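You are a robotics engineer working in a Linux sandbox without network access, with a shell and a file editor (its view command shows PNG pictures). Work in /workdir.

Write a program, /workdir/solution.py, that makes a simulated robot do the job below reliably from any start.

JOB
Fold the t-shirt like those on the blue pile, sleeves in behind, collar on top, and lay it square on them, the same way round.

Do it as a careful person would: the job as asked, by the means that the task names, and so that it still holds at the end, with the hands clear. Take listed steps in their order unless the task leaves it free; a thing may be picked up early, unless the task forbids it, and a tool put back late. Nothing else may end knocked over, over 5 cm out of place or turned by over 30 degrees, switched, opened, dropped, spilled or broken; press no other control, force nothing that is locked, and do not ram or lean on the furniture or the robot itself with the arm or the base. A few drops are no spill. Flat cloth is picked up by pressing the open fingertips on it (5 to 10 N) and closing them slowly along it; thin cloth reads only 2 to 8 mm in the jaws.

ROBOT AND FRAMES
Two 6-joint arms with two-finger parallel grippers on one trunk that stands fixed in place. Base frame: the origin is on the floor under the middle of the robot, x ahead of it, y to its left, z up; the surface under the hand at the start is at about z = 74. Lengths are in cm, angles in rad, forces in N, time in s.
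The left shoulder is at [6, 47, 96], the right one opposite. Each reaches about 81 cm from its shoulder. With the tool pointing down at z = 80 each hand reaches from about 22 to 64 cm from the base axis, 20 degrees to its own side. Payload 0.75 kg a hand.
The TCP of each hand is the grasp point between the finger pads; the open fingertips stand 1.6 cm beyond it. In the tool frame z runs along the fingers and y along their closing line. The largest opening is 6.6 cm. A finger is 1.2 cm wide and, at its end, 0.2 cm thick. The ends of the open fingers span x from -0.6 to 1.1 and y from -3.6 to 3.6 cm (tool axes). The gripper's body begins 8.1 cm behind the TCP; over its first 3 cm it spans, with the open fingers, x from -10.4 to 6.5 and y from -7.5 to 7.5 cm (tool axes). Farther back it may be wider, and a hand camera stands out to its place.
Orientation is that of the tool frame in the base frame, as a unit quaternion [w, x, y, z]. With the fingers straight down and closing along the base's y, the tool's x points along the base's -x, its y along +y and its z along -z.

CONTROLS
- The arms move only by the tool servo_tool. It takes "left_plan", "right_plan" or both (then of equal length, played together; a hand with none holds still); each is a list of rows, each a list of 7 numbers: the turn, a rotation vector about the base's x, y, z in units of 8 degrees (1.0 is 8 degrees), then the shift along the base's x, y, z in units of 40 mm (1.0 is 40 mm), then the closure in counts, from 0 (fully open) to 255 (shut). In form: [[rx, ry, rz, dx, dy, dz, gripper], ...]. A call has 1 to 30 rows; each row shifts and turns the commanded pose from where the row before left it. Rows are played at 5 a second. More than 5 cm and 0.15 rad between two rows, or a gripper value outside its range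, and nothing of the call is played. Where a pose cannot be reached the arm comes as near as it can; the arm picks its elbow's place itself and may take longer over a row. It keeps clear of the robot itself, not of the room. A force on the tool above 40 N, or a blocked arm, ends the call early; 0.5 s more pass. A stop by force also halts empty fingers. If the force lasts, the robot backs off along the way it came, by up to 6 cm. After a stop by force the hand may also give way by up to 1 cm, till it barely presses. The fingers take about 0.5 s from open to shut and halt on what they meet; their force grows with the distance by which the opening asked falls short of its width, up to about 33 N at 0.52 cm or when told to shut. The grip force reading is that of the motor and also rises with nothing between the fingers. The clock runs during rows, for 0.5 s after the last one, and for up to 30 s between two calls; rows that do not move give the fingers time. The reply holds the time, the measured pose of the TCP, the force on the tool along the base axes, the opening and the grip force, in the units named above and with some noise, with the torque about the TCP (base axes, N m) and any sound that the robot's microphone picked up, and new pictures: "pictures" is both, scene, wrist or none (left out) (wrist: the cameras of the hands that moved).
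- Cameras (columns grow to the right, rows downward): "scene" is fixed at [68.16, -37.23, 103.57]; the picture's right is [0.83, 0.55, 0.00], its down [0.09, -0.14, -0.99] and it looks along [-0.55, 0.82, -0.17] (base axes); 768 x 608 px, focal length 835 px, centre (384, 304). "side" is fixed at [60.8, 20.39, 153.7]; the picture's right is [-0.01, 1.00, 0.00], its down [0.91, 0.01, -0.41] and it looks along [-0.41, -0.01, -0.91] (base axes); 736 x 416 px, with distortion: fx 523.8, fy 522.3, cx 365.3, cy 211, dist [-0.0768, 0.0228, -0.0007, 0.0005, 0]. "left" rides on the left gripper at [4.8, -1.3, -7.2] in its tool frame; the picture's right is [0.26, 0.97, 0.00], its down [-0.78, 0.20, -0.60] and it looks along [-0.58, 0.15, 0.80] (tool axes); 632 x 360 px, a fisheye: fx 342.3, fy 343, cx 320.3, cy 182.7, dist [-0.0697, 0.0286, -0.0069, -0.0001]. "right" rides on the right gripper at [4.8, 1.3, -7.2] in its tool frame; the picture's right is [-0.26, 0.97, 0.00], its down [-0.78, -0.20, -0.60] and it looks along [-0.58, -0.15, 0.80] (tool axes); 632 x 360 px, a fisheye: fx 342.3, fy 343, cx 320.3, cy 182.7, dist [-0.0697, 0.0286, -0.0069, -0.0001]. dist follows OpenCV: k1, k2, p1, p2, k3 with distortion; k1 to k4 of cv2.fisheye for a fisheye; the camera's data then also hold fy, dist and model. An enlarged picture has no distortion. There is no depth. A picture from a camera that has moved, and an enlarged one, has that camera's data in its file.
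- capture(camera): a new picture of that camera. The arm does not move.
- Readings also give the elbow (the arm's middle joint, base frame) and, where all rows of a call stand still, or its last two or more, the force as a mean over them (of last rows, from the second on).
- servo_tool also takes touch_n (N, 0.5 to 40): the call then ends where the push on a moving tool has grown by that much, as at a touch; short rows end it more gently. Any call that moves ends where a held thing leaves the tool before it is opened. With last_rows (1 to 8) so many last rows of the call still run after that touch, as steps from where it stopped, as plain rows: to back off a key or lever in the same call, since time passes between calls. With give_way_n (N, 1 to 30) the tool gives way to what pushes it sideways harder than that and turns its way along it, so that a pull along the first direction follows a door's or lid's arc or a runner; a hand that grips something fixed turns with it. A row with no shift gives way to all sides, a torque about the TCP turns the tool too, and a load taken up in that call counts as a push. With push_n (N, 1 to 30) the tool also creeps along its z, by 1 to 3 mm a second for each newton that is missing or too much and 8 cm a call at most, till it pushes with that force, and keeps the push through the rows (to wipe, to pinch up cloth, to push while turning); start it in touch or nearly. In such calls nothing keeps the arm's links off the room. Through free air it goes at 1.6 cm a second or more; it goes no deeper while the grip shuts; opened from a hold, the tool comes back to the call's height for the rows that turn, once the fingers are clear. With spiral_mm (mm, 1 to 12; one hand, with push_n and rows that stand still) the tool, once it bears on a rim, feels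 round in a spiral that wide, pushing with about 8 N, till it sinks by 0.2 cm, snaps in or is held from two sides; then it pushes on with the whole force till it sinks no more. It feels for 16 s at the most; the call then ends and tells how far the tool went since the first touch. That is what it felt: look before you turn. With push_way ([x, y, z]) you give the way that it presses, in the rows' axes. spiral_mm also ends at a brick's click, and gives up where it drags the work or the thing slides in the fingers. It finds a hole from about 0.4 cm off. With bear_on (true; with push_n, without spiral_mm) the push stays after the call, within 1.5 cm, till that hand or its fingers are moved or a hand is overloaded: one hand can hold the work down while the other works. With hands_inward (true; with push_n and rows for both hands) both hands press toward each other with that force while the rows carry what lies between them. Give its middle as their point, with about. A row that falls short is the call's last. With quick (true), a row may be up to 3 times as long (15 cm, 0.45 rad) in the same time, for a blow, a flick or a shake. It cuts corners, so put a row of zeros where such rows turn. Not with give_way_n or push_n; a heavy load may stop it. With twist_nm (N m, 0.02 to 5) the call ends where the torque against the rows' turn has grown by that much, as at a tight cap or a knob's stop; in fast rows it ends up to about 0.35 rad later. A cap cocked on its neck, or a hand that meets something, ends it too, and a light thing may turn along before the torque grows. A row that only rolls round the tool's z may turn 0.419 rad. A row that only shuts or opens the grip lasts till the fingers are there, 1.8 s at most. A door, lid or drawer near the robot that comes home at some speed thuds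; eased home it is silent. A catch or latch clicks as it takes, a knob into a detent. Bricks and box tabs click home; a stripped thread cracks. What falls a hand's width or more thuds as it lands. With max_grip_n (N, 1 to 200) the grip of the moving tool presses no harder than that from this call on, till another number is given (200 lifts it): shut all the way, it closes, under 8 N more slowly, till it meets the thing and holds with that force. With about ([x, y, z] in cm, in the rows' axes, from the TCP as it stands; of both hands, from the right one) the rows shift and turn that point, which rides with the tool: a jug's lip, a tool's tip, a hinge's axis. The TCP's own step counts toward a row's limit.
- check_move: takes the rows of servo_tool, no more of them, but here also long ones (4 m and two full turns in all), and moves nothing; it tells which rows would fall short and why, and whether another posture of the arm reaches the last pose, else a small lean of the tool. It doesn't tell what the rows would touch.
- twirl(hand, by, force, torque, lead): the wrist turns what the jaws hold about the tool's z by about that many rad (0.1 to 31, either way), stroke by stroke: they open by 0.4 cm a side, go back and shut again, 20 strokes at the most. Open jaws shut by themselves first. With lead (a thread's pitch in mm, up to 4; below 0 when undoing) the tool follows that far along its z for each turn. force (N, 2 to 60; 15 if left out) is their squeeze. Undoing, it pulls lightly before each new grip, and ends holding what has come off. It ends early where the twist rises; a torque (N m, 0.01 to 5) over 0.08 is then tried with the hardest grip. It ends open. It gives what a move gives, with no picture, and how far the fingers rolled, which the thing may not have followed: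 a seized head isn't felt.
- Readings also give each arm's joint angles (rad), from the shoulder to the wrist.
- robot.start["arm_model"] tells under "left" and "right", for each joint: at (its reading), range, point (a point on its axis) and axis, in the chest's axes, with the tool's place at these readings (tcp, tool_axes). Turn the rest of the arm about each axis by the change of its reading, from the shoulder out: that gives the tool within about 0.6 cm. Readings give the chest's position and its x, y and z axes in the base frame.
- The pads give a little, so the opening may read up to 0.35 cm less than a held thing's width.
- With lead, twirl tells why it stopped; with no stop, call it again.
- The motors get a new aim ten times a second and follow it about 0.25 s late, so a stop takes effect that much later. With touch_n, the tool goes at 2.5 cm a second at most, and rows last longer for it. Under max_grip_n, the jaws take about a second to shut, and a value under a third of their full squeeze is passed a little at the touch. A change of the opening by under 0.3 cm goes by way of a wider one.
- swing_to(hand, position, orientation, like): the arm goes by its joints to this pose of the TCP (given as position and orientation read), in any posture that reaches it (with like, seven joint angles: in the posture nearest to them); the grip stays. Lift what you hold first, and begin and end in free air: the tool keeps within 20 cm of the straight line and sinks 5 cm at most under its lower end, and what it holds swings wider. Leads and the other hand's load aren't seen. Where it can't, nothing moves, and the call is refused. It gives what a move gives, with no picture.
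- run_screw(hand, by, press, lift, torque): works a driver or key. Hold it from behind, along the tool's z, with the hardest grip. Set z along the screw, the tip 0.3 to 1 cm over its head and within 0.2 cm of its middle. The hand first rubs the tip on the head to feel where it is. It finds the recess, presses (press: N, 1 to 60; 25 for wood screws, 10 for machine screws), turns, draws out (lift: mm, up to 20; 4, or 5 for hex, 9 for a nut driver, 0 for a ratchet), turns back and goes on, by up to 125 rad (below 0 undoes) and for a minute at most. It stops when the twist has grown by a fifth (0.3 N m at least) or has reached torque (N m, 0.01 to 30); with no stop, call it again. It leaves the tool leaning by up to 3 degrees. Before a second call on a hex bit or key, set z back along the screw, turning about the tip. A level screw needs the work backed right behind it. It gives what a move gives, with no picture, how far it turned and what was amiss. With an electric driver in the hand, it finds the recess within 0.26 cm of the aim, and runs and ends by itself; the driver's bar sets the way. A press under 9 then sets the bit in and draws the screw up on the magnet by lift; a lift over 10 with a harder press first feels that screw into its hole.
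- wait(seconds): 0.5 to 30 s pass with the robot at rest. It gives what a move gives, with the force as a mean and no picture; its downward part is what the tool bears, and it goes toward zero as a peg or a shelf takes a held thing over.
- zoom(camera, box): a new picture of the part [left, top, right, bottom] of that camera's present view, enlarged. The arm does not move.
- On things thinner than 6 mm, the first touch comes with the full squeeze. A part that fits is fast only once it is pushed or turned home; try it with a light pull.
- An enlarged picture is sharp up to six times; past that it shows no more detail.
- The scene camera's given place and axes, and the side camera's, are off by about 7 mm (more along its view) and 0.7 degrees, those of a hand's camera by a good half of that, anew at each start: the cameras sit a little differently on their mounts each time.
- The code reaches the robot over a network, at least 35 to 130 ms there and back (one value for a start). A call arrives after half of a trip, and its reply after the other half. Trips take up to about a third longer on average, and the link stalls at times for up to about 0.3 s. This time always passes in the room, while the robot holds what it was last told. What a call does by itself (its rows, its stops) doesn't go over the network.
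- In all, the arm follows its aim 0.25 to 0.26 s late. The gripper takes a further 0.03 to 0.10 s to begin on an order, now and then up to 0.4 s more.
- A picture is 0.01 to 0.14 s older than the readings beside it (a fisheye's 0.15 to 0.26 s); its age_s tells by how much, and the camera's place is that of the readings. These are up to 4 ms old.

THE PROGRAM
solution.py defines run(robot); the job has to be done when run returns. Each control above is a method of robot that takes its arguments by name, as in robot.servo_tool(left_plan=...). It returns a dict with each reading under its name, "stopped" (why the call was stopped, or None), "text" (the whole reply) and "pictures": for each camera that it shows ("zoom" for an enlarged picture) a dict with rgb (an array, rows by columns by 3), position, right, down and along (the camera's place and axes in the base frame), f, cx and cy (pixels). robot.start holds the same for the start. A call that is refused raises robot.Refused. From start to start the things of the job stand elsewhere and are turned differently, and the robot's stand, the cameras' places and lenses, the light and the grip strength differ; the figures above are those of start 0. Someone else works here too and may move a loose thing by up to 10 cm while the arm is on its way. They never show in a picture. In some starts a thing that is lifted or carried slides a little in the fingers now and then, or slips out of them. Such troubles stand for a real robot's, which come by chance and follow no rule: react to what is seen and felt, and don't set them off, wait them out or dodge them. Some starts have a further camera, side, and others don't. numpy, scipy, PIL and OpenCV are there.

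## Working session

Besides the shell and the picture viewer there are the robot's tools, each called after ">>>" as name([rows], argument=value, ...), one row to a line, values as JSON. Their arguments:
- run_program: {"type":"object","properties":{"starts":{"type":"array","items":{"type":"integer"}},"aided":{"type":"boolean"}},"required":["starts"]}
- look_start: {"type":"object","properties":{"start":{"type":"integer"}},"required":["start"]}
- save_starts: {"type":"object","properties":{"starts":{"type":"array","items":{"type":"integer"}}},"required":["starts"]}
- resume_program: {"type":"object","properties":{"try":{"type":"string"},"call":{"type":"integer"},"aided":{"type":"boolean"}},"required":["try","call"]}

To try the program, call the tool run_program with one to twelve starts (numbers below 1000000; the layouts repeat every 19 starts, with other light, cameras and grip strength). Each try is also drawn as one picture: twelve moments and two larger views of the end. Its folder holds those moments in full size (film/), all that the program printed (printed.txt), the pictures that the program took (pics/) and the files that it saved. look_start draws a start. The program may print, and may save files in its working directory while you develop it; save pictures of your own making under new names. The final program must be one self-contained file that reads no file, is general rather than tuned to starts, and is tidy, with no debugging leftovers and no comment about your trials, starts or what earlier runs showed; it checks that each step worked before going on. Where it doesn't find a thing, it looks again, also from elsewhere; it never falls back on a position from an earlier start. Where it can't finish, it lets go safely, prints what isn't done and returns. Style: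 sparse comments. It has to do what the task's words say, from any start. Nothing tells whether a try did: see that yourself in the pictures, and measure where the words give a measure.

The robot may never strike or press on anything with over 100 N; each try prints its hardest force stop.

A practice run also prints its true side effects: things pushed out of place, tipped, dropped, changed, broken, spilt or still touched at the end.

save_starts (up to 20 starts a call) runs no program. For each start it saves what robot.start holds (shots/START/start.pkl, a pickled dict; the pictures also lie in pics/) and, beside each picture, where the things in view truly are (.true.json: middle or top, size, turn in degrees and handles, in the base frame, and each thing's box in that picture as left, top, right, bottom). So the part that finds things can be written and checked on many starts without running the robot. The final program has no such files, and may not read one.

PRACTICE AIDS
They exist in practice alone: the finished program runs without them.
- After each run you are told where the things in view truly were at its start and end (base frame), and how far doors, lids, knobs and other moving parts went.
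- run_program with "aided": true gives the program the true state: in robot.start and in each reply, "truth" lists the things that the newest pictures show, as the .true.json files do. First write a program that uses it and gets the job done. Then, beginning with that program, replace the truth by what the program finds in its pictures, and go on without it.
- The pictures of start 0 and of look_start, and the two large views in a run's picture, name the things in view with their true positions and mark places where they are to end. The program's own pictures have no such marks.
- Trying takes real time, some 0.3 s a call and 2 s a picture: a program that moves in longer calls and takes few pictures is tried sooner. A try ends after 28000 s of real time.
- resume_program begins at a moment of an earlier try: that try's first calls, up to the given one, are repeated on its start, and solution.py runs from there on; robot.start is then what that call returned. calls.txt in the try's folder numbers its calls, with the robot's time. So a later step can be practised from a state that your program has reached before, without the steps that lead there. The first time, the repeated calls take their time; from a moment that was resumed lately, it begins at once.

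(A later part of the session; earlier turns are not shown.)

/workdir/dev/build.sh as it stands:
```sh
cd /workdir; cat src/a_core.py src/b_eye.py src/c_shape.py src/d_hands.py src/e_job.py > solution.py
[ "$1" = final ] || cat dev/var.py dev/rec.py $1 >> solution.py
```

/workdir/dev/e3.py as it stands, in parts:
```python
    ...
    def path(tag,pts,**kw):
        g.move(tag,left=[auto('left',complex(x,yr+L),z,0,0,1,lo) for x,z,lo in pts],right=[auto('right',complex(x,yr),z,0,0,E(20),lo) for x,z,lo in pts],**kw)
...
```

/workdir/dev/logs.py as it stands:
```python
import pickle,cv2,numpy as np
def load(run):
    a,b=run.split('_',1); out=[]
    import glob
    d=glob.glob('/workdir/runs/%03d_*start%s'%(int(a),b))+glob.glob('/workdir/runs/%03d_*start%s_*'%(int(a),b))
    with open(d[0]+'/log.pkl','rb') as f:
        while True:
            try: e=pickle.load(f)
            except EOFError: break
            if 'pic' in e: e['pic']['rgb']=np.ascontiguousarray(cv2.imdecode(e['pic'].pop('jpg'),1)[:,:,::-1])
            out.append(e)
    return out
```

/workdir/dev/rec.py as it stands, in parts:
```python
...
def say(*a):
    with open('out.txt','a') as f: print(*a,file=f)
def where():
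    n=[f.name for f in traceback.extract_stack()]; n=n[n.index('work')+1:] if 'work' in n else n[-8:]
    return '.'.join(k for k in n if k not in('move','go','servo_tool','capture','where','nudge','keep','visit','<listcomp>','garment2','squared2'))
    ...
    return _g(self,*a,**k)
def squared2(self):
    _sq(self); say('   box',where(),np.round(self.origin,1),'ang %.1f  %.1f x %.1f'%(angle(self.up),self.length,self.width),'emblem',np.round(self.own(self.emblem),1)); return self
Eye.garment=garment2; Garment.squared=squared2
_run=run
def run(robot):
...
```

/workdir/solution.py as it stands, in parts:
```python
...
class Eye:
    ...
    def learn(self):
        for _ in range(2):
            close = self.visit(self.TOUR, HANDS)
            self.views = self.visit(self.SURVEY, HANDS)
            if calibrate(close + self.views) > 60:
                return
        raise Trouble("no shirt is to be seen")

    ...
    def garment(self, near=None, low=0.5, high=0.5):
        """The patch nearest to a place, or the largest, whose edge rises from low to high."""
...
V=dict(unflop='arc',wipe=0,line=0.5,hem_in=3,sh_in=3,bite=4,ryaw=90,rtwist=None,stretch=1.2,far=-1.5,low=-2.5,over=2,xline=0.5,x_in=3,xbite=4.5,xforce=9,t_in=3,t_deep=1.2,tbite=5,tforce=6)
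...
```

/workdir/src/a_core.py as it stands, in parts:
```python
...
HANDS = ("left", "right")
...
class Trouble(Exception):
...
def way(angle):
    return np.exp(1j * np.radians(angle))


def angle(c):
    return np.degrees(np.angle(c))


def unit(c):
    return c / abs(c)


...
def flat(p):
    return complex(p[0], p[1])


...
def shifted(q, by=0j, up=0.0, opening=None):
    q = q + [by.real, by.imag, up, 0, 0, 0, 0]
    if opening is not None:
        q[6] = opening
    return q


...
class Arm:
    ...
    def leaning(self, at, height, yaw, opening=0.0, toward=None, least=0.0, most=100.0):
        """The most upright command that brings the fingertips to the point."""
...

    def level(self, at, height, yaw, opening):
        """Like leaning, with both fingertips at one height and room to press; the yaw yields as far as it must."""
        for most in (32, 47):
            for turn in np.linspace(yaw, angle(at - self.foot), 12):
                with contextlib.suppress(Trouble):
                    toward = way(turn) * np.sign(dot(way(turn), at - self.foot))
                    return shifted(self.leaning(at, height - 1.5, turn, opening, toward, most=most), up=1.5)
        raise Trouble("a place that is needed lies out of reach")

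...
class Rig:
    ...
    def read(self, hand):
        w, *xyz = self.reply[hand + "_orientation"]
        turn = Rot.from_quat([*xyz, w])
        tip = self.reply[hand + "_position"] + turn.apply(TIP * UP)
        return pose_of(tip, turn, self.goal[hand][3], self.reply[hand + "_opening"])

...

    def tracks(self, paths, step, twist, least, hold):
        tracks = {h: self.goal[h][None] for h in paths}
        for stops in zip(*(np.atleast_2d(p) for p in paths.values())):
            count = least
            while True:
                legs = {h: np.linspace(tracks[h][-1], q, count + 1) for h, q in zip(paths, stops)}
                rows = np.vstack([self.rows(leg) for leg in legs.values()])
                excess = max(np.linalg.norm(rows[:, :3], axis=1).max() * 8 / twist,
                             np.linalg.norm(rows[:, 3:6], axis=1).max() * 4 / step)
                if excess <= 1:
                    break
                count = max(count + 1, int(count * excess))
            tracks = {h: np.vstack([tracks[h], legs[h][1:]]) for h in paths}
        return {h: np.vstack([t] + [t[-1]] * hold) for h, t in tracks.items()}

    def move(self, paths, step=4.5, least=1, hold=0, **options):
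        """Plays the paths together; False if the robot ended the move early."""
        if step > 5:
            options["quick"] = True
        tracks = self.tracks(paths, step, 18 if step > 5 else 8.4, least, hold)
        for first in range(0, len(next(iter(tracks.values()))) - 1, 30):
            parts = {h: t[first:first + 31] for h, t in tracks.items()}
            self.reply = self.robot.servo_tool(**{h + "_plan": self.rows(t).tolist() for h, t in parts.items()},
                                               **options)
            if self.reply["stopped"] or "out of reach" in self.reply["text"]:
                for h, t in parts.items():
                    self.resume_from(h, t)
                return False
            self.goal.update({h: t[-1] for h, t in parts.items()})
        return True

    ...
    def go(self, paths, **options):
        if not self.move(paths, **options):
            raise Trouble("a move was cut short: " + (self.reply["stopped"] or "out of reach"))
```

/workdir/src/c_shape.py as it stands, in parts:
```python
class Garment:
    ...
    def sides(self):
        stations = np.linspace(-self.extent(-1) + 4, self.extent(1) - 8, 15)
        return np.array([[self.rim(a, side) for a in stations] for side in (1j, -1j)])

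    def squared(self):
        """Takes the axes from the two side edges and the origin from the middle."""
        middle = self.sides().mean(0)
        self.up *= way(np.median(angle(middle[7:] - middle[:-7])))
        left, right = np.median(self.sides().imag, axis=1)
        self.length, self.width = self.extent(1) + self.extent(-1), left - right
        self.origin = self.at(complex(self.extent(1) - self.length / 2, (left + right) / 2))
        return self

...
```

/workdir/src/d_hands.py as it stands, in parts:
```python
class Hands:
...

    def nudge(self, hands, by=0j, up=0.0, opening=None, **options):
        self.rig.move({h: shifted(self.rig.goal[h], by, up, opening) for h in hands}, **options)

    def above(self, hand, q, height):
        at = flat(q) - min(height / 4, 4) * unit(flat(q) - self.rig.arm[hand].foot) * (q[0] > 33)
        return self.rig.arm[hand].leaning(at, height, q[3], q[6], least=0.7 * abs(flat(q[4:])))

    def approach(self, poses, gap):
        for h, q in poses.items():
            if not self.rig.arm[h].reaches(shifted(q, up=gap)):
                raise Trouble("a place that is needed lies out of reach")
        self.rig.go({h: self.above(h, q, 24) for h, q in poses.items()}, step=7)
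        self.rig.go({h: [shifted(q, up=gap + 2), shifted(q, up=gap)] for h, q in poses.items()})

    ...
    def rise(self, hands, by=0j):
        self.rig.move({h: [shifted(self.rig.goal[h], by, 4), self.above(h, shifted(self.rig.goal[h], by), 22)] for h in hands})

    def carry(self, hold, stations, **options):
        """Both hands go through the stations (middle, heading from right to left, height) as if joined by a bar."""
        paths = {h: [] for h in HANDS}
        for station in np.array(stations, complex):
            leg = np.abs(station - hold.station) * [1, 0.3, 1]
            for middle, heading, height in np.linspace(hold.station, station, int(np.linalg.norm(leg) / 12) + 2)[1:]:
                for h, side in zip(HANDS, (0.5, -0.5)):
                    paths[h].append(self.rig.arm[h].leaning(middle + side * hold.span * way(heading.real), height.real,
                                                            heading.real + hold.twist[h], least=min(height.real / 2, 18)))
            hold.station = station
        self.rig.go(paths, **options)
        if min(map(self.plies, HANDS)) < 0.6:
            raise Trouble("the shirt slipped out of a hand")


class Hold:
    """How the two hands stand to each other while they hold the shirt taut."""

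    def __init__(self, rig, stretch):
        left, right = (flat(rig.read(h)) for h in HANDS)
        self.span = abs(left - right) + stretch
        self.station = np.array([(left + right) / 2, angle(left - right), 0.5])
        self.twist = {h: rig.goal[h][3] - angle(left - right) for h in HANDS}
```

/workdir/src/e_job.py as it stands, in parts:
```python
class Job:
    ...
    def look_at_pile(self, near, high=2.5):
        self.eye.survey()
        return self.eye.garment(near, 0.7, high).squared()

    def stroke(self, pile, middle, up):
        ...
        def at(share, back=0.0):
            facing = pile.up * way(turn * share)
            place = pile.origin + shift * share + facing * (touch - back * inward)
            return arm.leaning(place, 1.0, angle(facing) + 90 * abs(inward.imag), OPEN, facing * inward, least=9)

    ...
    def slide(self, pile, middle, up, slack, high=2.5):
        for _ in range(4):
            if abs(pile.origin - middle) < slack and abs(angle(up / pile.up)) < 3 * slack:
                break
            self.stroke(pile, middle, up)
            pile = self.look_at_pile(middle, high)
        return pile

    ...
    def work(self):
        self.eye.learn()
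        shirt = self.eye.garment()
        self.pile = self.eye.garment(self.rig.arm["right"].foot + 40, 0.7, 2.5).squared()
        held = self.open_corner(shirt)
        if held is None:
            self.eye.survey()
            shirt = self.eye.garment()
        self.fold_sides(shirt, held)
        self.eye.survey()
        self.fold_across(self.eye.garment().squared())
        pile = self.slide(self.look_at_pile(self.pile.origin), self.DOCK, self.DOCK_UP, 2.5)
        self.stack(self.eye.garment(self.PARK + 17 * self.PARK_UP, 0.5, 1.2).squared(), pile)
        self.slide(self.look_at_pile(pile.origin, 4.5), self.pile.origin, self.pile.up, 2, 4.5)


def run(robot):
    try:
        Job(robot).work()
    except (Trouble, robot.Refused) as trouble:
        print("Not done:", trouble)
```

```bash
cd /workdir; head -qn1 runs/00[78]*/out.txt; grep -h -E "box|errors|STOP| P1" runs/00[78]*/out.txt; tail -n 12 runs/007_start3/out.txt
sed -i 's/, hold=0, \*\*options/, pause=0, **options/; s/least, hold)/least, pause)/; s/\] \* hold)/] * pause)/' src/a_core.py; sed -i 's/hold=\([0-9]\)/pause=\1/' src/*.py; grep -n "hold" src/a_core.py
cat > dev/fake.py <<'E'
import pickle,json,numpy as np,sys,os,time
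sys.path.insert(0,'/workdir/dev')
from logs import load
from scipy.spatial.transform import Rotation as Rot
class Fake:
    class Refused(Exception): pass
    def __init__(s,run):
        k=int(run.split('_')[1])%19; s.L=load(run)
        s.start=pickle.load(open(f'/workdir/shots/{k}/start.pkl','rb'))
        s.start['truth']=json.load(open(f'/workdir/shots/{k}/pics/000_side.true.json'))['things']
        s.o=dict(s.start); del s.o['pictures']
    def servo_tool(s,**kw):
        o=dict(s.o)
        for h in('left','right'):
            for r in kw.get(h+'_plan',[]):
                k=3 if kw.get('quick') else 1
                assert np.linalg.norm(r[:3])*8<8.59*k and np.linalg.norm(r[3:6])*4<=5*k and 0<=r[6]<=255
                o[h+'_position']=list(np.array(o[h+'_position'])+np.array(r[3:6])*4)
                q=o[h+'_orientation']; q=(Rot.from_rotvec(np.array(r[:3])*8,degrees=True)*Rot.from_quat(list(q[1:])+[q[0]])).as_quat(); o[h+'_orientation']=[q[3],*q[:3]]
                o[h+'_opening']=max(.33,6.6*(1-r[6]/255)); n=len(kw[h+'_plan'])
            o[h+'_contact_force']=[0,0,max(0,75.8-o[h+'_position'][2])*12]
        o['clock']+=n*.2+.6; s.o=o; return o
    def capture(s,camera):
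        if camera not in('left','right'): raise s.Refused()
        es=[e for e in s.L if e['cam']==camera and np.linalg.norm(np.subtract(e['read'][camera+'_position'],s.o[camera+'_position']))<3.5]
        if not es: raise s.Refused()
        e=([e for e in es if 'used' not in e] or es[-1:])[0]; e['used']=1
        return dict(s.o,pictures={camera:e['pic']})
if __name__=='__main__':
    sys.path.insert(0,'/workdir'); os.makedirs('/tmp/f',exist_ok=True); os.chdir('/tmp/f'); os.system('rm -f /tmp/f/*')
    import solution
    for k in sys.argv[1:]:
        t=time.time(); f=Fake(k); solution.run(f); print(k,f.o['clock'],time.time()-t)
E
sh dev/build.sh dev/dry.py; python3 dev/fake.py 7_18 7_7 7_3 7_0; tail -n 30 /tmp/f/out.txt
```

```text
layout 0 {'unflop': 'hem', 'stretch': 2.5, 'xbite': 3.5} wall 9597.390832185745
layout 18 {} wall 9597.446175813675
layout 3 {'unflop': 'arc', 'wipe': 1, 'low': -4} wall 9598.86750626564
layout 7 {'unflop': 'direct'} wall 9596.6101500988
layout 1 {'unflop': 'hem', 'wipe': 1, 'x_in': 4} wall 9763.19985127449
layout 8 {'unflop': 'edge', 'bite': 3, 'sh_in': 2.3, 'hem_in': 2, 'rtwist': 0} wall 9763.284949541092
    P1 centre=[46.0,-41.9,76.9] yaw=-103.0 tilt=0
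errors [-0.5 -0.1 -0.1  1.7 -0.   1.6] [-0.1 -0.1 -0.1 -0.2 -0.1  1.2]
   box  (45.4-42.2j) ang -14.7  35.8 x 27.4 emblem (-5.4+0j)
   STOP None ['left hand out of reach, approached as far as the arm can: row 1 (row 1: joint 2 at its end (1 is at the shoulder); short by 2.0 cm and 0.0 rad)']
    P1 centre=[43.3,-40.7,76.9] yaw=-88.0 tilt=0
errors [ 0.5 -0.3 -0.3 -1.2 -0.4 -0.5] [ 0.  -0.5 -0.5 -0.6 -0.5  0.9]
   box  (43.2-40.9j) ang 0.0  35.2 x 27.0 emblem (-5.4-0j)
   STOP None ['left hand out of reach, approached as far as the arm can: row 1 (row 1: joint 2 at its end (1 is at the shoulder); short by 2.8 cm and 0.0 rad)']
    P1 centre=[42.6,-43.8,76.9] yaw=-98.0 tilt=0
errors [ 0.  -0.1 -0.1  1.5 -0.2  0.2] [ 1.   0.4  0.4 -3.8  0.1  2.4]
   box  (41.9-44.1j) ang -9.9  35.6 x 27.2 emblem (-5.5-0.1j)
   STOP None ['left hand out of reach, approached as far as the arm can: row 1 (row 1: joint 2 at its end (1 is at the shoulder); short by 0.3 cm and 0.0 rad)']
    P1 centre=[49.0,-45.6,76.9] yaw=-102.0 tilt=0
errors [-1.5 -0.2 -0.2  3.8 -0.4 -2.4] [-0.6 -0.5 -0.5  1.9 -0.5 -0.6]
   box  (48.6-45.6j) ang -12.7  35.4 x 27.0 emblem (-5.3+0.1j)
    P1 centre=[52.5,-41.9,76.9] yaw=-101.0 tilt=0
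errors [-1.2  0.3  0.3  3.7  0.2 -1.5] [ 1.4  0.3  0.3 -3.3 -0.1 -0.6]
   box  (51.6-42.1j) ang -12.0  35.8 x 27.3 emblem (-5.2-0.1j)
    P1 centre=[44.1,-43.0,76.9] yaw=-104.0 tilt=0
errors [ 0.2 -0.2 -0.2 -1.5 -0.2  0. ] [-0.9 -0.2 -0.2  2.2 -0.2  1. ]
   box  (43.8-43.2j) ang -16.1  35.6 x 27.3 emblem (-5.3+0j)
   STOP None ['left hand out of reach, approached as far as the arm can: row 1 (row 1: joint 2 at its end (1 is at the shoulder); short by 3.2 cm and 0.0 rad)']
31 lifted t=36/68 l p=[56.2 17.9 44. ] yaw=110 ln=39 err=[ 0.  -0.1  0. ] F=[-7.  3. -5.] op=6.61
31 lifted t=36/68 r p=[ 52.1 -51.2  43.7] yaw=-155 ln=29 err=[ 0.3 -0.2 -0.3] F=[ 3. -0.  1.] op=6.61
34 fold_sides.pinch._press.approach.lifted t=40/74 r p=[ 64.4 -13.8  24.2] yaw=41 ln=34 err=[-0.4 -0.2 -0.2] F=[-0.  0.  1.] op=3.99
35 fold_sides.pinch._press.approach.lifted t=41/75 r p=[ 67.4 -12.    6.7] yaw=40 ln=43 err=[-0.8 -0.2 -0.3] F=[-6. -2.  2.] op=3.99
36 fold_sides.pinch.shut.lifted t=43/78 r p=[ 67.5 -12.    6.6] yaw=40 ln=43 err=[-0.7 -0.2 -0.4] F=[-3. -1.  2.] op=0.0
37 fold_sides._press.approach.lifted t=47/81 l p=[61.2 20.4 24.5] yaw=-72 ln=20 err=[-0.2 -0.1 -0.1] F=[-10.   4.  -4.] op=5.02
38 fold_sides._press.approach.lifted t=48/84 l p=[64.3 19.1  6.8] yaw=-72 ln=30 err=[-0.6  0.3 -0.2] F=[-12.   3.   1.] op=5.02
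39 fold_sides.lifted t=50/86 l p=[62.7 36.   5.5] yaw=-72 ln=30 err=[-0.4  0.3 -1.5] F=[10. -1. -3.] op=5.02
40 fold_sides.lifted t=51/87 l p=[62.3 35.8  9.9] yaw=-72 ln=31 err=[-0.7  0.2 -2.1] F=[-1.  0. -4.] op=5.02
41 fold_sides.pinch._press.approach.lifted t=52/88 l p=[59.3 31.9 24.9] yaw=-83 ln=4 err=[-0.5  0.1  0.4] F=[-11.   3.  -3.] op=4.03
42 fold_sides.pinch._press.approach.lifted t=54/91 l p=[63.3 30.8  7.2] yaw=-83 ln=7 err=[-0.3  0.2  0.2] F=[ 4. -2.  1.] op=4.03
43 fold_sides.pinch.shut.lifted t=56/93 l p=[63.2 30.8  7. ] yaw=-83 ln=7 err=[-0.4  0.1  0. ] F=[-3.  1.  1.] op=0.0
layout 18 {} wall 9885.121177434921
    T centre=[47.7,16.0,74.7] corners=[[70.2,-8.1,74.6],[69.5,29.5,76.9],[26.2,41.9,74.3],[33.8,-12.6,75.3]] top_z=77.8 own_corners=[[47.0,26.7,76.7],[27.5,41.7,74.2],[42.6,6.2,77.1],[62.6,-1.5,76.2]] lies_open=0.67 neck=[48.5,-14.0,74.2]Traceback (most recent call last):
  File "/workdir/dev/fake.py", line 33, in <module>
    t=time.time(); f=Fake(k); solution.run(f); print(k,f.o['clock'],time.time()-t)
                              ~~~~~~~~~~~~^^^
  File "/workdir/solution.py", line 896, in run
    _run(Rec(robot))
    ~~~~^^^^^^^^^^^^
  File "/workdir/solution.py", line 816, in run
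    Job(robot).work()
    ~~~~~~~~~~~~~~~^^
  File "/workdir/solution.py", line 915, in work
    self.eye.learn()
    ~~~~~~~~~~~~~~^^
  File "/workdir/solution.py", line 557, in learn
    if calibrate(close + self.views) > 60:
       ~~~~~~~~~^^^^^^^^^^^^^^^^^^^^
  File "/workdir/solution.py", line 449, in calibrate
    adjust(views, rough_matches(views), anywhere, True)
    ~~~~~~^^^^^^^^^^^^^^^^^^^^^^^^^^^^^^^^^^^^^^^^^^^^^
  File "/workdir/solution.py", line 399, in adjust
    pairs = [(i, j, views[i].rays(a, 0.4), views[j].rays(b, 0.4), *heights((a + b) / 2)) for i, j, a, b in matches]
                                                                                                           ^^^^^^^
  File "/workdir/solution.py", line 336, in rough_matches
    sift = cv2.SIFT_create(400, contrastThrespause=0.012)
cv2.error: OpenCV(4.12.0) :-1: error: (-5:Bad argument) in function 'SIFT_create'
> Overload resolution failed:
>  - SIFT_create() got an unexpected keyword argument 'contrastThrespause'. Did you mean 'contrastThreshold'?
>  - SIFT_create() missing required argument 'nOctaveLayers' (pos 2)
```

View /workdir/runs/007_start3/map1.jpg

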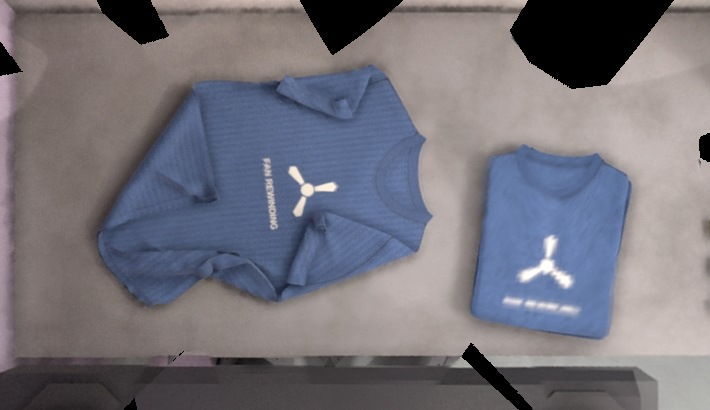

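```bash
cd /workdir; sed -i 's/contrastThrespause/contrastThreshold/' src/b_eye.py; python3 - <<'E'
s=open('src/a_core.py').read()
s=s.replace('''    def level(self''','''    def eased(self, q):
        """The command, leaning further out if it has to."""
        out = unit(flat(q) - self.foot)
        more = (q + [0, 0, 0, 0, lean * out.real, lean * out.imag, 0] for lean in range(0, 40, 2))
        return next(filter(self.reaches, more), q)

    def level(self''')
open('src/a_core.py','w').write(s)
s=open('src/d_hands.py').read()
s=s.replace("{h: shifted(self.rig.goal[h], by, up, opening) for h in hands}, **options)","{h: self.beside(h, by, up, opening) for h in hands}, **options)")
s=s.replace('''    def nudge(''','''    def beside(self, hand, by=0j, up=0.0, opening=None):
        return self.rig.arm[hand].eased(shifted(self.rig.goal[hand], by, up, opening))

    def nudge(''')
s=s.replace("[shifted(self.rig.goal[h], by, 4), self.above","[self.beside(h, by, 4), self.above")
a=s.index("        for h, q in poses.items():\n            if not"); b=s.index("        self.rig.go({h: self.above(h, q, 24)")
s=s[:a]+s[b:]
s=s.replace("[shifted(q, up=gap + 2), shifted(q, up=gap)] for h, q","[self.rig.arm[h].eased(shifted(q, up=up)) for up in (gap + 2, gap)] for h, q")
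open('src/d_hands.py','w').write(s)
s=open('src/c_shape.py').read()
s=s.replace('''    def squared(self):
        """Takes the axes from the two side edges and the origin from the middle."""
        middle = self.sides().mean(0)
        self.up *= way(np.median(angle(middle[7:] - middle[:-7])))
''','''    def squared(self, trust=1.0):
        """Turns the axes toward the two side edges and puts the origin in the middle."""
        middle = self.sides().mean(0)
        self.skew = np.median(angle(middle[7:] - middle[:-7]))
        self.up *= way(trust * self.skew)
''')
open('src/c_shape.py','w').write(s)
s=open('dev/rec.py').read()
s=s.replace("def squared2(self):\n    _sq(self);","def squared2(self,*a):\n    _sq(self,*a);").replace("'emblem',","'skew %.1f'%self.skew,'emblem',")
open('dev/rec.py','w').write(s)
E
sh dev/build.sh dev/dry.py; python3 dev/fake.py 7_18 7_7 7_3 7_0 8_1 8_8; grep -E "box.*-4[0-9]" /tmp/f/out.txt; tail -n 75 /tmp/f/out.txt | grep -v " lifted" | cut -c1-110
```

```text
Not done: a place that is needed lies out of reach
7_18 117.8 4.361958980560303
7_7 126.99999999999999 4.4538915157318115
Not done: a place that is needed lies out of reach
7_3 129.79999999999998 4.256103754043579
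7_0 144.2 4.377922296524048
8_1 141.59999999999997 4.113265752792358
Not done: a place that is needed lies out of reach
8_8 130.59999999999997 4.3911004066467285
   box  (43.2-40.9j) ang 0.3  35.2 x 27.0 skew -1.3 emblem (-5.4-0.1j)
   box  (48.5-45.5j) ang -12.6  35.3 x 26.9 skew -0.1 emblem (-5.3+0.1j)
   box  (42-44.1j) ang -9.6  35.5 x 27.1 skew -1.4 emblem (-5.5-0.1j)
   box  (45.4-42.1j) ang -14.5  35.7 x 27.4 skew -1.5 emblem (-5.3+0j)
   box  (51.6-42j) ang -12.0  35.7 x 27.4 skew -1.3 emblem (-5.2-0.1j)
   box  (43.7-43.2j) ang -15.9  35.6 x 27.2 skew -1.0 emblem (-5.3+0j)
35 fold_sides.pinch._press.approach.lifted t=33/4 r p=[ 64.6 -13.2   7. ] yaw=56 ln=28 err=[ 0.  0. -0.] F=[0 
36 fold_sides.pinch.shut.lifted t=35/4 r p=[ 64.6 -13.2   7. ] yaw=56 ln=28 err=[ 0.  0. -0.] F=[0 0 0] op=0.3
37 fold_sides._press.approach.lifted t=38/4 l p=[59.4 21.5 24.2] yaw=-83 ln=17 err=[ 0.  0. -0.] F=[0 0 0] op=
38 fold_sides._press.approach.lifted t=40/4 l p=[63.1 19.6  7. ] yaw=-83 ln=25 err=[ 0.  0. -0.] F=[0 0 0] op=
39 fold_sides.lifted t=41/4 l p=[62.4 36.6  7. ] yaw=-83 ln=25 err=[ 0.  0. -0.] F=[0 0 0] op=5.0
40 fold_sides.lifted t=42/4 l p=[62.4 36.6 12. ] yaw=-83 ln=25 err=[ 0.  0. -0.] F=[0 0 0] op=5.0
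41 fold_sides.pinch._press.approach.lifted t=43/4 l p=[58.7 32.8 24.2] yaw=-88 ln=2 err=[0. 0. 0.] F=[0 0 0] o
42 fold_sides.pinch._press.approach.lifted t=45/4 l p=[62.6 31.6  7. ] yaw=-88 ln=2 err=[0. 0. 0.] F=[0 0 0] o
43 fold_sides.pinch.shut.lifted t=47/4 l p=[62.6 31.6  7. ] yaw=-88 ln=2 err=[0. 0. 0.] F=[0 0 0] op=0.33
44 fold_sides.carry.lifted t=52/4 l p=[54.  30.5 52.2] yaw=-90 ln=42 err=[0. 0. 0.] F=[0 0 0] op=0.33
44 fold_sides.carry.lifted t=52/4 r p=[ 54.1 -17.1  52.2] yaw=91 ln=51 err=[0. 0. 0.] F=[0 0 0] op=0.33
45 fold_sides.carry.lifted t=55/4 l p=[27.5 30.5 23.4] yaw=-92 ln=11 err=[ 0.  0. -0.] F=[0 0 0] op=0.33
45 fold_sides.carry.lifted t=55/4 r p=[ 27.6 -17.1  23.4] yaw=93 ln=12 err=[0. 0. 0.] F=[0 0 0] op=0.33
46 fold_sides.carry.lifted t=58/4 l p=[55.2 30.5  7. ] yaw=-92 ln=2 err=[0. 0. 0.] F=[0 0 0] op=0.33
46 fold_sides.carry.lifted t=58/4 r p=[ 55.3 -17.1   7. ] yaw=93 ln=3 err=[0. 0. 0.] F=[0 0 0] op=0.33
47 fold_sides.lifted t=59/4 l p=[56.2 30.5  7.2] yaw=-92 ln=2 err=[0. 0. 0.] F=[0 0 0] op=3.0
47 fold_sides.lifted t=59/4 r p=[ 56.3 -17.1   7.2] yaw=93 ln=3 err=[0. 0. 0.] F=[0 0 0] op=3.0
48 fold_sides.rise.lifted t=60/4 l p=[52.8 31.9 22.2] yaw=-92 ln=2 err=[0. 0. 0.] F=[0 0 0] op=3.0
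48 fold_sides.rise.lifted t=60/4 r p=[ 53.5 -19.2  22.2] yaw=95 ln=4 err=[0. 0. 0.] F=[0 0 0] op=3.0
   box fake (43.5+10.9j) ang -90.0  65.8 x 27.8 skew 0.0 emblem (-0.1+0j)
55 fold_across.pinch._press.approach.lifted t=68/4 l p=[50.  16.7 24.2] yaw=-1 ln=1 err=[ 0.  0. -0.] F=[0 0 0
55 fold_across.pinch._press.approach.lifted t=68/4 r p=[32.  10.2 24.2] yaw=41 ln=21 err=[ 0. -0. -0.] F=[0 0 
56 fold_across.pinch._press.approach.lifted t=70/4 l p=[53.3 14.2  7. ] yaw=-1 ln=2 err=[0. 0. 0.] F=[0 0 0] o
56 fold_across.pinch._press.approach.lifted t=70/4 r p=[33.6 14.   7. ] yaw=39 ln=31 err=[ 0. -0. -0.] F=[0 0 
57 fold_across.pinch.shut.lifted t=72/4 l p=[53.3 14.2  7. ] yaw=-1 ln=2 err=[0. 0. 0.] F=[0 0 0] op=0.33
57 fold_across.pinch.shut.lifted t=72/4 r p=[33.6 14.   7. ] yaw=39 ln=31 err=[ 0. -0. -0.] F=[0 0 0] op=0.33
58 fold_across.carry.lifted t=76/4 l p=[57.9 22.6 40.2] yaw=65 ln=29 err=[ 0. -0. -0.] F=[0 0 0] op=0.33
58 fold_across.carry.lifted t=76/4 r p=[50.1  3.5 40.2] yaw=107 ln=51 err=[0. 0. 0.] F=[0 0 0] op=0.33
59 fold_across.lay.carry.lifted t=78/4 l p=[69.2 24.3 36.8] yaw=65 ln=47 err=[ 0. -0. -0.] F=[0 0 0] op=0.33
59 fold_across.lay.carry.lifted t=78/4 r p=[61.3  5.3 36.8] yaw=109 ln=75 err=[0. 0. 0.] F=[0 0 0] op=0.33
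60 fold_across.lay.carry.lifted t=81/4 l p=[38.3 37.5  7. ] yaw=64 ln=1 err=[ 0. -0. -0.] F=[0 0 0] op=0.33
60 fold_across.lay.carry.lifted t=81/4 r p=[30.4 18.4  7. ] yaw=109 ln=30 err=[0. 0. 0.] F=[0 0 0] op=0.33
61 fold_across.lay.lifted t=83/4 l p=[37.4 37.9  7.2] yaw=64 ln=1 err=[ 0. -0. -0.] F=[0 0 0] op=4.0
61 fold_across.lay.lifted t=83/4 r p=[29.5 18.8  7.2] yaw=109 ln=30 err=[0. 0. 0.] F=[0 0 0] op=4.0
62 fold_across.lay.rise.lifted t=84/4 l p=[33.  39.3 22.2] yaw=63 ln=1 err=[ 0. -0. -0.] F=[0 0 0] op=4.0
62 fold_across.lay.rise.lifted t=84/4 r p=[29.1 18.9 22.2] yaw=111 ln=39 err=[0. 0. 0.] F=[0 0 0] op=4.0
69 stroke.approach.lifted t=93/4 r p=[ 38.2 -59.2  24.2] yaw=81 ln=6 err=[0. 0. 0.] F=[0 0 0] op=6.6
70 stroke.approach.lifted t=94/4 r p=[ 41.9 -60.5   7. ] yaw=78 ln=7 err=[ 0.  0. -0.] F=[0 0 0] op=6.6
71 stroke.settle.lifted t=95/4 r p=[ 41.8 -60.5   7. ] yaw=78 ln=7 err=[ 0.  0. -0.] F=[0 0 0] op=6.6
72 stroke.lifted t=99/4 r p=[ 55.4 -38.1   7. ] yaw=116 ln=7 err=[ 0.  0. -0.] F=[0 0 0] op=6.6
73 stroke.rise.lifted t=101/4 r p=[ 51.6 -38.9  22.2] yaw=119 ln=6 err=[0. 0. 0.] F=[0 0 0] op=6.6
   box fake (46.1-23.4j) ang 23.0  36.0 x 27.9 skew -0.0 emblem (-0+0j)
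   box fake (49.1+21.6j) ang -23.0  36.0 x 28.0 skew -0.0 emblem 0j
80 stack.pinch._press.approach.lifted t=109/4 l p=[34.  39.7 24.2] yaw=-115 ln=2 err=[0. 0. 0.] F=[0 0 0] op=5
80 stack.pinch._press.approach.lifted t=109/4 r p=[29.4 17.9 24.2] yaw=73 ln=38 err=[ 0.  0. -0.] F=[0 0 0] op
81 stack.pinch._press.approach.lifted t=111/4 l p=[38.  38.5  7. ] yaw=-115 ln=1 err=[0. 0. 0.] F=[0 0 0] op=5
81 stack.pinch._press.approach.lifted t=111/4 r p=[29.4 18.   7. ] yaw=70 ln=29 err=[ 0.  0. -0.] F=[0 0 0] op
82 stack.pinch.shut.lifted t=113/4 l p=[38.  38.5  7. ] yaw=-115 ln=1 err=[0. 0. 0.] F=[0 0 0] op=0.33
82 stack.pinch.shut.lifted t=113/4 r p=[29.4 18.   7. ] yaw=70 ln=29 err=[ 0.  0. -0.] F=[0 0 0] op=0.33
83 stack.carry.lifted t=116/4 l p=[62.  11.7 42.2] yaw=-92 ln=53 err=[ 0.  0. -0.] F=[0 0 0] op=0.33
83 stack.carry.lifted t=116/4 r p=[ 62.1 -11.6  42.2] yaw=95 ln=54 err=[0. 0. 0.] F=[0 0 0] op=0.33
84 stack.lay.carry.lifted t=119/4 l p=[57.  -6.1 40.8] yaw=-70 ln=71 err=[ 0.  0. -0.] F=[0 0 0] op=0.33
84 stack.lay.carry.lifted t=119/4 r p=[ 66.1 -27.5  40.8] yaw=118 ln=46 err=[0. 0. 0.] F=[0 0 0] op=0.33
85 stack.lay.carry.lifted t=123/4 l p=[ 26.1 -19.2   7. ] yaw=-70 ln=28 err=[ 0.  0. -0.] F=[0 0 0] op=0.33
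85 stack.lay.carry.lifted t=123/4 r p=[ 35.3 -40.6   7. ] yaw=120 ln=3 err=[0. 0. 0.] F=[0 0 0] op=0.33
86 stack.lay.lifted t=124/4 l p=[ 25.2 -19.6   7.2] yaw=-70 ln=28 err=[ 0.  0. -0.] F=[0 0 0] op=4.0
86 stack.lay.lifted t=124/4 r p=[ 34.3 -41.    7.2] yaw=120 ln=3 err=[0. 0. 0.] F=[0 0 0] op=4.0
87 stack.lay.rise.lifted t=125/4 l p=[ 24.6 -19.6  22.2] yaw=-70 ln=34 err=[ 0.  0. -0.] F=[0 0 0] op=4.0
87 stack.lay.rise.lifted t=125/4 r p=[ 30.1 -42.2  22.2] yaw=123 ln=3 err=[0. 0. 0.] F=[0 0 0] op=4.0
```

```bash
cd /workdir; python3 - <<'E'
s=open('src/d_hands.py').read()
a=s.index("    def carry"); b=s.index("class Hold")
s=s[:a]+'''    def bar(self, hold, middle, heading, height):
        """Both hands' commands for a station, which is drawn in a little if an arm falls short of it."""
        for _ in range(8):
            poses = []
            try:
                for hand, side in zip(HANDS, (0.5, -0.5)):
                    arm = self.rig.arm[hand]
                    poses.append(arm.leaning(middle + side * hold.span * way(heading), height,
                                             heading + hold.twist[hand], least=min(height / 2, 18)))
                return poses
            except Trouble:
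                middle += unit(arm.foot - middle)
        raise Trouble("a place that is needed lies out of reach")

    def carry(self, hold, stations, **options):
        """Both hands go through the stations (middle, heading from right to left, height) as if joined by a bar."""
        path = []
        for station in np.array(stations, complex):
            count = int(np.linalg.norm(np.abs(station - hold.station) * [1, 0.3, 1]) / 12) + 2
            path += [self.bar(hold, s[0], *s[1:].real) for s in np.linspace(hold.station, station, count)[1:]]
            hold.station = station
        self.rig.go(dict(zip(HANDS, zip(*path))), **options)
        if min(map(self.plies, HANDS)) < 0.6:
            raise Trouble("the shirt slipped out of a hand")


'''+s[b:]
open('src/d_hands.py','w').write(s)
s=open('src/e_job.py').read()
s=s.replace("0.7, high).squared()","0.7, high).squared(0)").replace("0.7, 2.5).squared()","0.7, 2.5).squared(0)")
open('src/e_job.py','w').write(s)
s=open('dev/rec.py').read()
s=s.replace("_run=run","_ti=Trouble.__init__\ndef _t(self,*a):\n    _ti(self,*a); w=where()\n    if 'level' not in w or w.endswith('level._t'): say('   TROUBLE',w,a)\nTrouble.__init__=_t\n_run=run")
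open('dev/rec.py','w').write(s)
E
sh dev/build.sh dev/dry.py; python3 dev/fake.py 7_18 7_7 7_3 7_0 8_1 8_8; grep -B2 TROUBLE /tmp/f/out.txt | cut -c1-140
```

```text
Not done: a place that is needed lies out of reach
7_18 117.8 4.562955379486084
7_7 126.99999999999999 4.838861465454102
Not done: a place that is needed lies out of reach
7_3 129.79999999999998 5.745908260345459
7_0 144.2 5.721081733703613
8_1 141.59999999999997 4.994976282119751
Not done: a place that is needed lies out of reach
8_8 130.59999999999997 5.18018364906311
84 lifted t=118/5 l p=[56.2 18.  44. ] yaw=110 ln=40 err=[ 0. -0.  0.] F=[0 0 0] op=6.6
84 lifted t=118/5 r p=[ 51.8 -51.   44. ] yaw=-154 ln=30 err=[ 0.   0.1 -0. ] F=[0 0 0] op=6.6
   TROUBLE stroke.at.leaning._t ('a place that is needed lies out of reach',)
--
91 lifted t=130/6 l p=[56.2 18.  44. ] yaw=110 ln=40 err=[ 0. -0.  0.] F=[0 0 0] op=6.6
91 lifted t=130/6 r p=[ 51.8 -51.   44. ] yaw=-154 ln=30 err=[ 0.  0. -0.] F=[0 0 0] op=6.6
   TROUBLE stroke.at.leaning._t ('a place that is needed lies out of reach',)
--
91 lifted t=131/5 l p=[56.2 18.  44. ] yaw=110 ln=40 err=[ 0. -0.  0.] F=[0 0 0] op=6.6
91 lifted t=131/5 r p=[ 51.8 -51.   44. ] yaw=-154 ln=30 err=[ 0.   0.1 -0. ] F=[0 0 0] op=6.6
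   TROUBLE stroke.at.leaning._t ('a place that is needed lies out of reach',)
```

```bash
cd /workdir; sed -i 's/OPEN, facing \* inward, least=9)/OPEN, -facing * inward, least=-9)/' src/e_job.py; sh dev/build.sh dev/dry.py; python3 dev/fake.py 7_18 7_3 8_8; grep -B2 TROUBLE /tmp/f/out.txt | cut -c1-140; tail -n 6 /tmp/f/out.txt
cat > dev/dry2.py <<'E'

V['realpush']=1
_w=Job.work
def work(self):
    if V['unflop']!='edge' and not V['wipe']: V['realpush']=0; return _w(self)
    self.eye.learn()
    self.pile = self.eye.garment(self.rig.arm["right"].foot + 40, 0.7, 2.5).squared(0)
    p=self.slide(self.pile,self.pile.origin+(3+4j if V['unflop']=='edge' else 4j),self.pile.up*way(12),1)
    self.slide(p,self.pile.origin,self.pile.up,1)
Job.work=work
E
cat dev/dry2.py >> solution.py
```

```text
7_18 129.2 4.311750411987305
7_3 141.8 4.248063564300537
8_8 142.79999999999998 4.316304445266724
94 stroke.approach.lifted t=135/4 r p=[44.1 -7.4 24.2] yaw=117 ln=5 err=[0. 0. 0.] F=[0 0 0] op=6.6
95 stroke.approach.lifted t=136/4 r p=[46.8 -4.4  7. ] yaw=116 ln=6 err=[0. 0. 0.] F=[0 0 0] op=6.6
96 stroke.settle.lifted t=137/4 r p=[46.8 -4.5  7. ] yaw=116 ln=6 err=[0. 0. 0.] F=[0 0 0] op=6.6
97 stroke.lifted t=141/4 r p=[ 56.3 -28.9   7. ] yaw=77 ln=12 err=[0. 0. 0.] F=[0 0 0] op=6.6
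98 stroke.rise.lifted t=143/4 r p=[ 52.6 -30.3  22.2] yaw=80 ln=8 err=[0. 0. 0.] F=[0 0 0] op=6.6
END
```

>>> run_program(starts=[18,7,0,16,5,13,3], aided=true)

```text
start 18: the program ran to its end; ended at 139 s after 91 calls; force stops 0; side effects: none; picture: runs/009_start18/film.png
truly, at the start (base frame, cm): blue work t-shirt middle [47.7, 16.0, 74.7], its own corners (two of the hem, then the upper outer ends) [[47.0, 26.7, 76.7], [27.5, 41.7, 74.2], [42.6, 6.2, 77.1], [62.6, -1.5, 76.2]], the middle of its top edge [48.5, -14.0, 74.2], 67% lying open
truly, at the end (base frame, cm): blue work t-shirt middle [47.7, 16.0, 74.7], its own corners (two of the hem, then the upper outer ends) [[47.0, 26.7, 76.7], [27.5, 41.7, 74.2], [42.6, 6.2, 77.1], [62.6, -1.5, 76.2]], the middle of its top edge [48.5, -14.0, 74.2], 67% lying open; folded blue t-shirt middle [43.3, -40.7, 76.9], turned -88.0 degrees; folded blue t-shirt middle [44.0, -41.4, 74.9], turned -91.0 degrees
truly, parts that move: mailer left inner wall turns from 90 (shut) to 0 (open) degrees: -0 at the start, -0 to -0 on the way, -0 at the end; mailer left wall top turns from 90 (shut) to 0 (open) degrees: -0 at the start, -0 to -0 on the way, -0 at the end; mailer left outer wall turns from 90 (shut) to 0 (open) degrees: -0 at the start, -0 to -0 on the way, -0 at the end; mailer left back ear turns from 90 (shut) to 0 (open) degrees: 0 at the start, 0 to 0 on the way, 0 at the end; mailer left front ear turns from 90 (shut) to 0 (open) degrees: -0 at the start, -0 to -0 on the way, -0 at the end; mailer back wall turns from 90 (shut) to 0 (open) degrees: -0 at the start, -0 to -0 on the way, -0 at the end

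start 7: the program ran to its end; ended at 135 s after 86 calls; force stops 0; side effects: none; picture: runs/009_start7/film.png
truly, at the start (base frame, cm): blue work t-shirt middle [46.6, 12.0, 74.7], its own corners (two of the hem, then the upper outer ends) [[48.1, 22.6, 76.7], [32.3, 41.4, 74.2], [39.5, 3.5, 77.1], [57.4, -8.2, 76.2]], the middle of its top edge [41.0, -17.5, 74.2], 67% lying open
truly, at the end (base frame, cm): blue work t-shirt middle [46.6, 12.0, 74.7], its own corners (two of the hem, then the upper outer ends) [[48.1, 22.6, 76.7], [32.3, 41.4, 74.2], [39.5, 3.5, 77.1], [57.4, -8.2, 76.2]], the middle of its top edge [41.0, -17.5, 74.2], 67% lying open; folded blue t-shirt middle [49.0, -45.6, 76.9], turned -102.0 degrees; folded blue t-shirt middle [49.2, -46.2, 74.9], turned -105.0 degrees
truly, parts that move: mailer left inner wall turns from 90 (shut) to 0 (open) degrees: -0 at the start, -0 to -0 on the way, -0 at the end; mailer left wall top turns from 90 (shut) to 0 (open) degrees: -0 at the start, -0 to -0 on the way, -0 at the end; mailer left outer wall turns from 90 (shut) to 0 (open) degrees: -0 at the start, -0 to -0 on the way, -0 at the end; mailer left front ear turns from 90 (shut) to 0 (open) degrees: -0 at the start, -0 to -0 on the way, -0 at the end; mailer back wall turns from 90 (shut) to 0 (open) degrees: -0 at the start, -0 to -0 on the way, -0 at the end

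start 0: the program ran to its end; ended at 144 s after 91 calls; force stops 0; side effects: none; picture: runs/009_start0/film.png
truly, at the start (base frame, cm): blue work t-shirt middle [47.1, 19.2, 74.7], its own corners (two of the hem, then the upper outer ends) [[48.1, 29.9, 76.7], [31.4, 47.8, 74.2], [40.4, 10.3, 77.1], [58.8, -0.5, 76.2]], the middle of its top edge [42.9, -10.5, 74.2], 67% lying open
truly, at the end (base frame, cm): blue work t-shirt middle [47.1, 19.2, 74.7], its own corners (two of the hem, then the upper outer ends) [[48.1, 29.9, 76.7], [31.4, 47.8, 74.2], [40.4, 10.3, 77.1], [58.8, -0.5, 76.2]], the middle of its top edge [42.9, -10.5, 74.2], 67% lying open; folded blue t-shirt middle [46.0, -41.9, 76.9], turned -103.0 degrees; folded blue t-shirt middle [46.1, -42.4, 74.9], turned -106.0 degrees
truly, parts that move: mailer left inner wall turns from 90 (shut) to 0 (open) degrees: -0 at the start, -0 to -0 on the way, -0 at the end; mailer left wall top turns from 90 (shut) to 0 (open) degrees: -0 at the start, -0 to -0 on the way, -0 at the end; mailer left outer wall turns from 90 (shut) to 0 (open) degrees: -0 at the start, -0 to -0 on the way, -0 at the end; mailer left front ear turns from 90 (shut) to 0 (open) degrees: -0 at the start, -0 to -0 on the way, -0 at the end

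start 16: the program ran to its end; ended at 137 s after 91 calls; force stops 0; side effects: none; picture: runs/009_start16/film.png
truly, at the start (base frame, cm): blue work t-shirt middle [46.4, 13.5, 74.7], its own corners (two of the hem, then the upper outer ends) [[45.2, 24.2, 76.7], [25.1, 38.3, 74.2], [41.7, 3.5, 77.1], [62.0, -3.3, 76.2]], the middle of its top edge [48.5, -16.4, 74.2], 68% lying open
truly, at the end (base frame, cm): blue work t-shirt middle [46.4, 13.5, 74.7], its own corners (two of the hem, then the upper outer ends) [[45.2, 24.2, 76.7], [25.1, 38.3, 74.2], [41.7, 3.5, 77.1], [62.0, -3.3, 76.2]], the middle of its top edge [48.5, -16.4, 74.2], 68% lying open; folded blue t-shirt middle [51.6, -43.5, 76.9], turned -86.0 degrees; folded blue t-shirt middle [52.1, -44.0, 74.9], turned -89.0 degrees
truly, parts that move: mailer left inner wall turns from 90 (shut) to 0 (open) degrees: -0 at the start, -0 to -0 on the way, -0 at the end; mailer left wall top turns from 90 (shut) to 0 (open) degrees: -0 at the start, -0 to -0 on the way, -0 at the end; mailer left outer wall turns from 90 (shut) to 0 (open) degrees: -0 at the start, -0 to -0 on the way, -0 at the end

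start 5: the program ran to its end; ended at 120 s after 109 calls; force stops 0; side effects: none; picture: runs/009_start5/film.png
truly, at the start (base frame, cm): blue work t-shirt middle [47.9, 11.4, 74.7], its own corners (two of the hem, then the upper outer ends) [[49.0, 22.1, 76.7], [32.5, 40.2, 74.2], [41.1, 2.6, 77.1], [59.4, -8.5, 76.2]], the middle of its top edge [43.3, -18.3, 74.2], 67% lying open; folded blue t-shirt middle [44.9, -42.0, 76.9], turned -105.0 degrees; folded blue t-shirt middle [44.9, -42.3, 74.9], turned -107.0 degrees
truly, at the end (base frame, cm): blue work t-shirt middle [47.9, 11.4, 74.7], its own corners (two of the hem, then the upper outer ends) [[49.0, 22.1, 76.7], [32.5, 40.2, 74.2], [41.1, 2.6, 77.1], [59.4, -8.5, 76.2]], the middle of its top edge [43.3, -18.3, 74.2], 67% lying open; folded blue t-shirt middle [44.9, -42.9, 76.9], turned -103.0 degrees
truly, parts that move: mailer left inner wall turns from 90 (shut) to 0 (open) degrees: -0 at the start, -0 to -0 on the way, -0 at the end; mailer left wall top turns from 90 (shut) to 0 (open) degrees: -0 at the start, -0 to -0 on the way, -0 at the end; mailer left outer wall turns from 90 (shut) to 0 (open) degrees: -0 at the start, -0 to -0 on the way, -0 at the end; mailer left front ear turns from 90 (shut) to 0 (open) degrees: -0 at the start, -0 to -0 on the way, -0 at the end

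start 13: the program ran to its end; ended at 123 s after 113 calls; force stops 0; side effects: none; picture: runs/009_start13/film.png
truly, at the start (base frame, cm): blue work t-shirt middle [45.2, 13.7, 74.7], its own corners (two of the hem, then the upper outer ends) [[44.3, 24.4, 76.7], [24.6, 39.0, 74.2], [40.3, 3.8, 77.1], [60.4, -3.5, 76.2]], the middle of its top edge [46.6, -16.3, 74.2], 67% lying open
truly, at the end (base frame, cm): blue work t-shirt middle [45.2, 13.7, 74.7], its own corners (two of the hem, then the upper outer ends) [[44.3, 24.4, 76.7], [24.6, 39.0, 74.2], [40.3, 3.8, 77.1], [60.4, -3.5, 76.2]], the middle of its top edge [46.6, -16.3, 74.2], 67% lying open; folded blue t-shirt middle [42.9, -42.7, 76.9], turned -91.0 degrees; folded blue t-shirt middle [44.4, -42.7, 74.9], turned -91.0 degrees; capacitor middle [29.0, -79.5, 74.9], turned -82.0 degrees
truly, parts that move: mailer left inner wall turns from 90 (shut) to 0 (open) degrees: -0 at the start, -0 to -0 on the way, -0 at the end; mailer left lid wing turns from 90 (shut) to 0 (open) degrees: 0 at the start, 0 to 0 on the way, 0 at the end; mailer left front ear turns from 90 (shut) to 0 (open) degrees: -0 at the start, -0 to -0 on the way, -0 at the end
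Not done: a move was cut short: out of reach

start 3: the program ran to its end; ended at 79 s after 75 calls; force stops 0; side effects: none; picture: runs/009_start3/film.png
truly, at the start (base frame, cm): blue work t-shirt middle [51.9, 12.0, 74.7], its own corners (two of the hem, then the upper outer ends) [[50.5, 22.6, 76.7], [30.2, 36.4, 74.2], [47.4, 1.9, 77.1], [67.8, -4.5, 76.2]], the middle of its top edge [54.6, -17.9, 74.2], 67% lying open
truly, at the end (base frame, cm): blue work t-shirt middle [51.9, 12.0, 74.7], its own corners (two of the hem, then the upper outer ends) [[50.5, 22.6, 76.7], [30.2, 36.4, 74.2], [47.4, 1.9, 77.1], [67.8, -4.5, 76.2]], the middle of its top edge [54.6, -17.9, 74.2], 67% lying open; folded blue t-shirt middle [42.6, -44.8, 76.9], turned -98.0 degrees
truly, parts that move: mailer left inner wall turns from 90 (shut) to 0 (open) degrees: -0 at the start, -0 to -0 on the way, -0 at the end; mailer left front ear turns from 90 (shut) to 0 (open) degrees: -0 at the start, -0 to -0 on the way, -0 at the end
```

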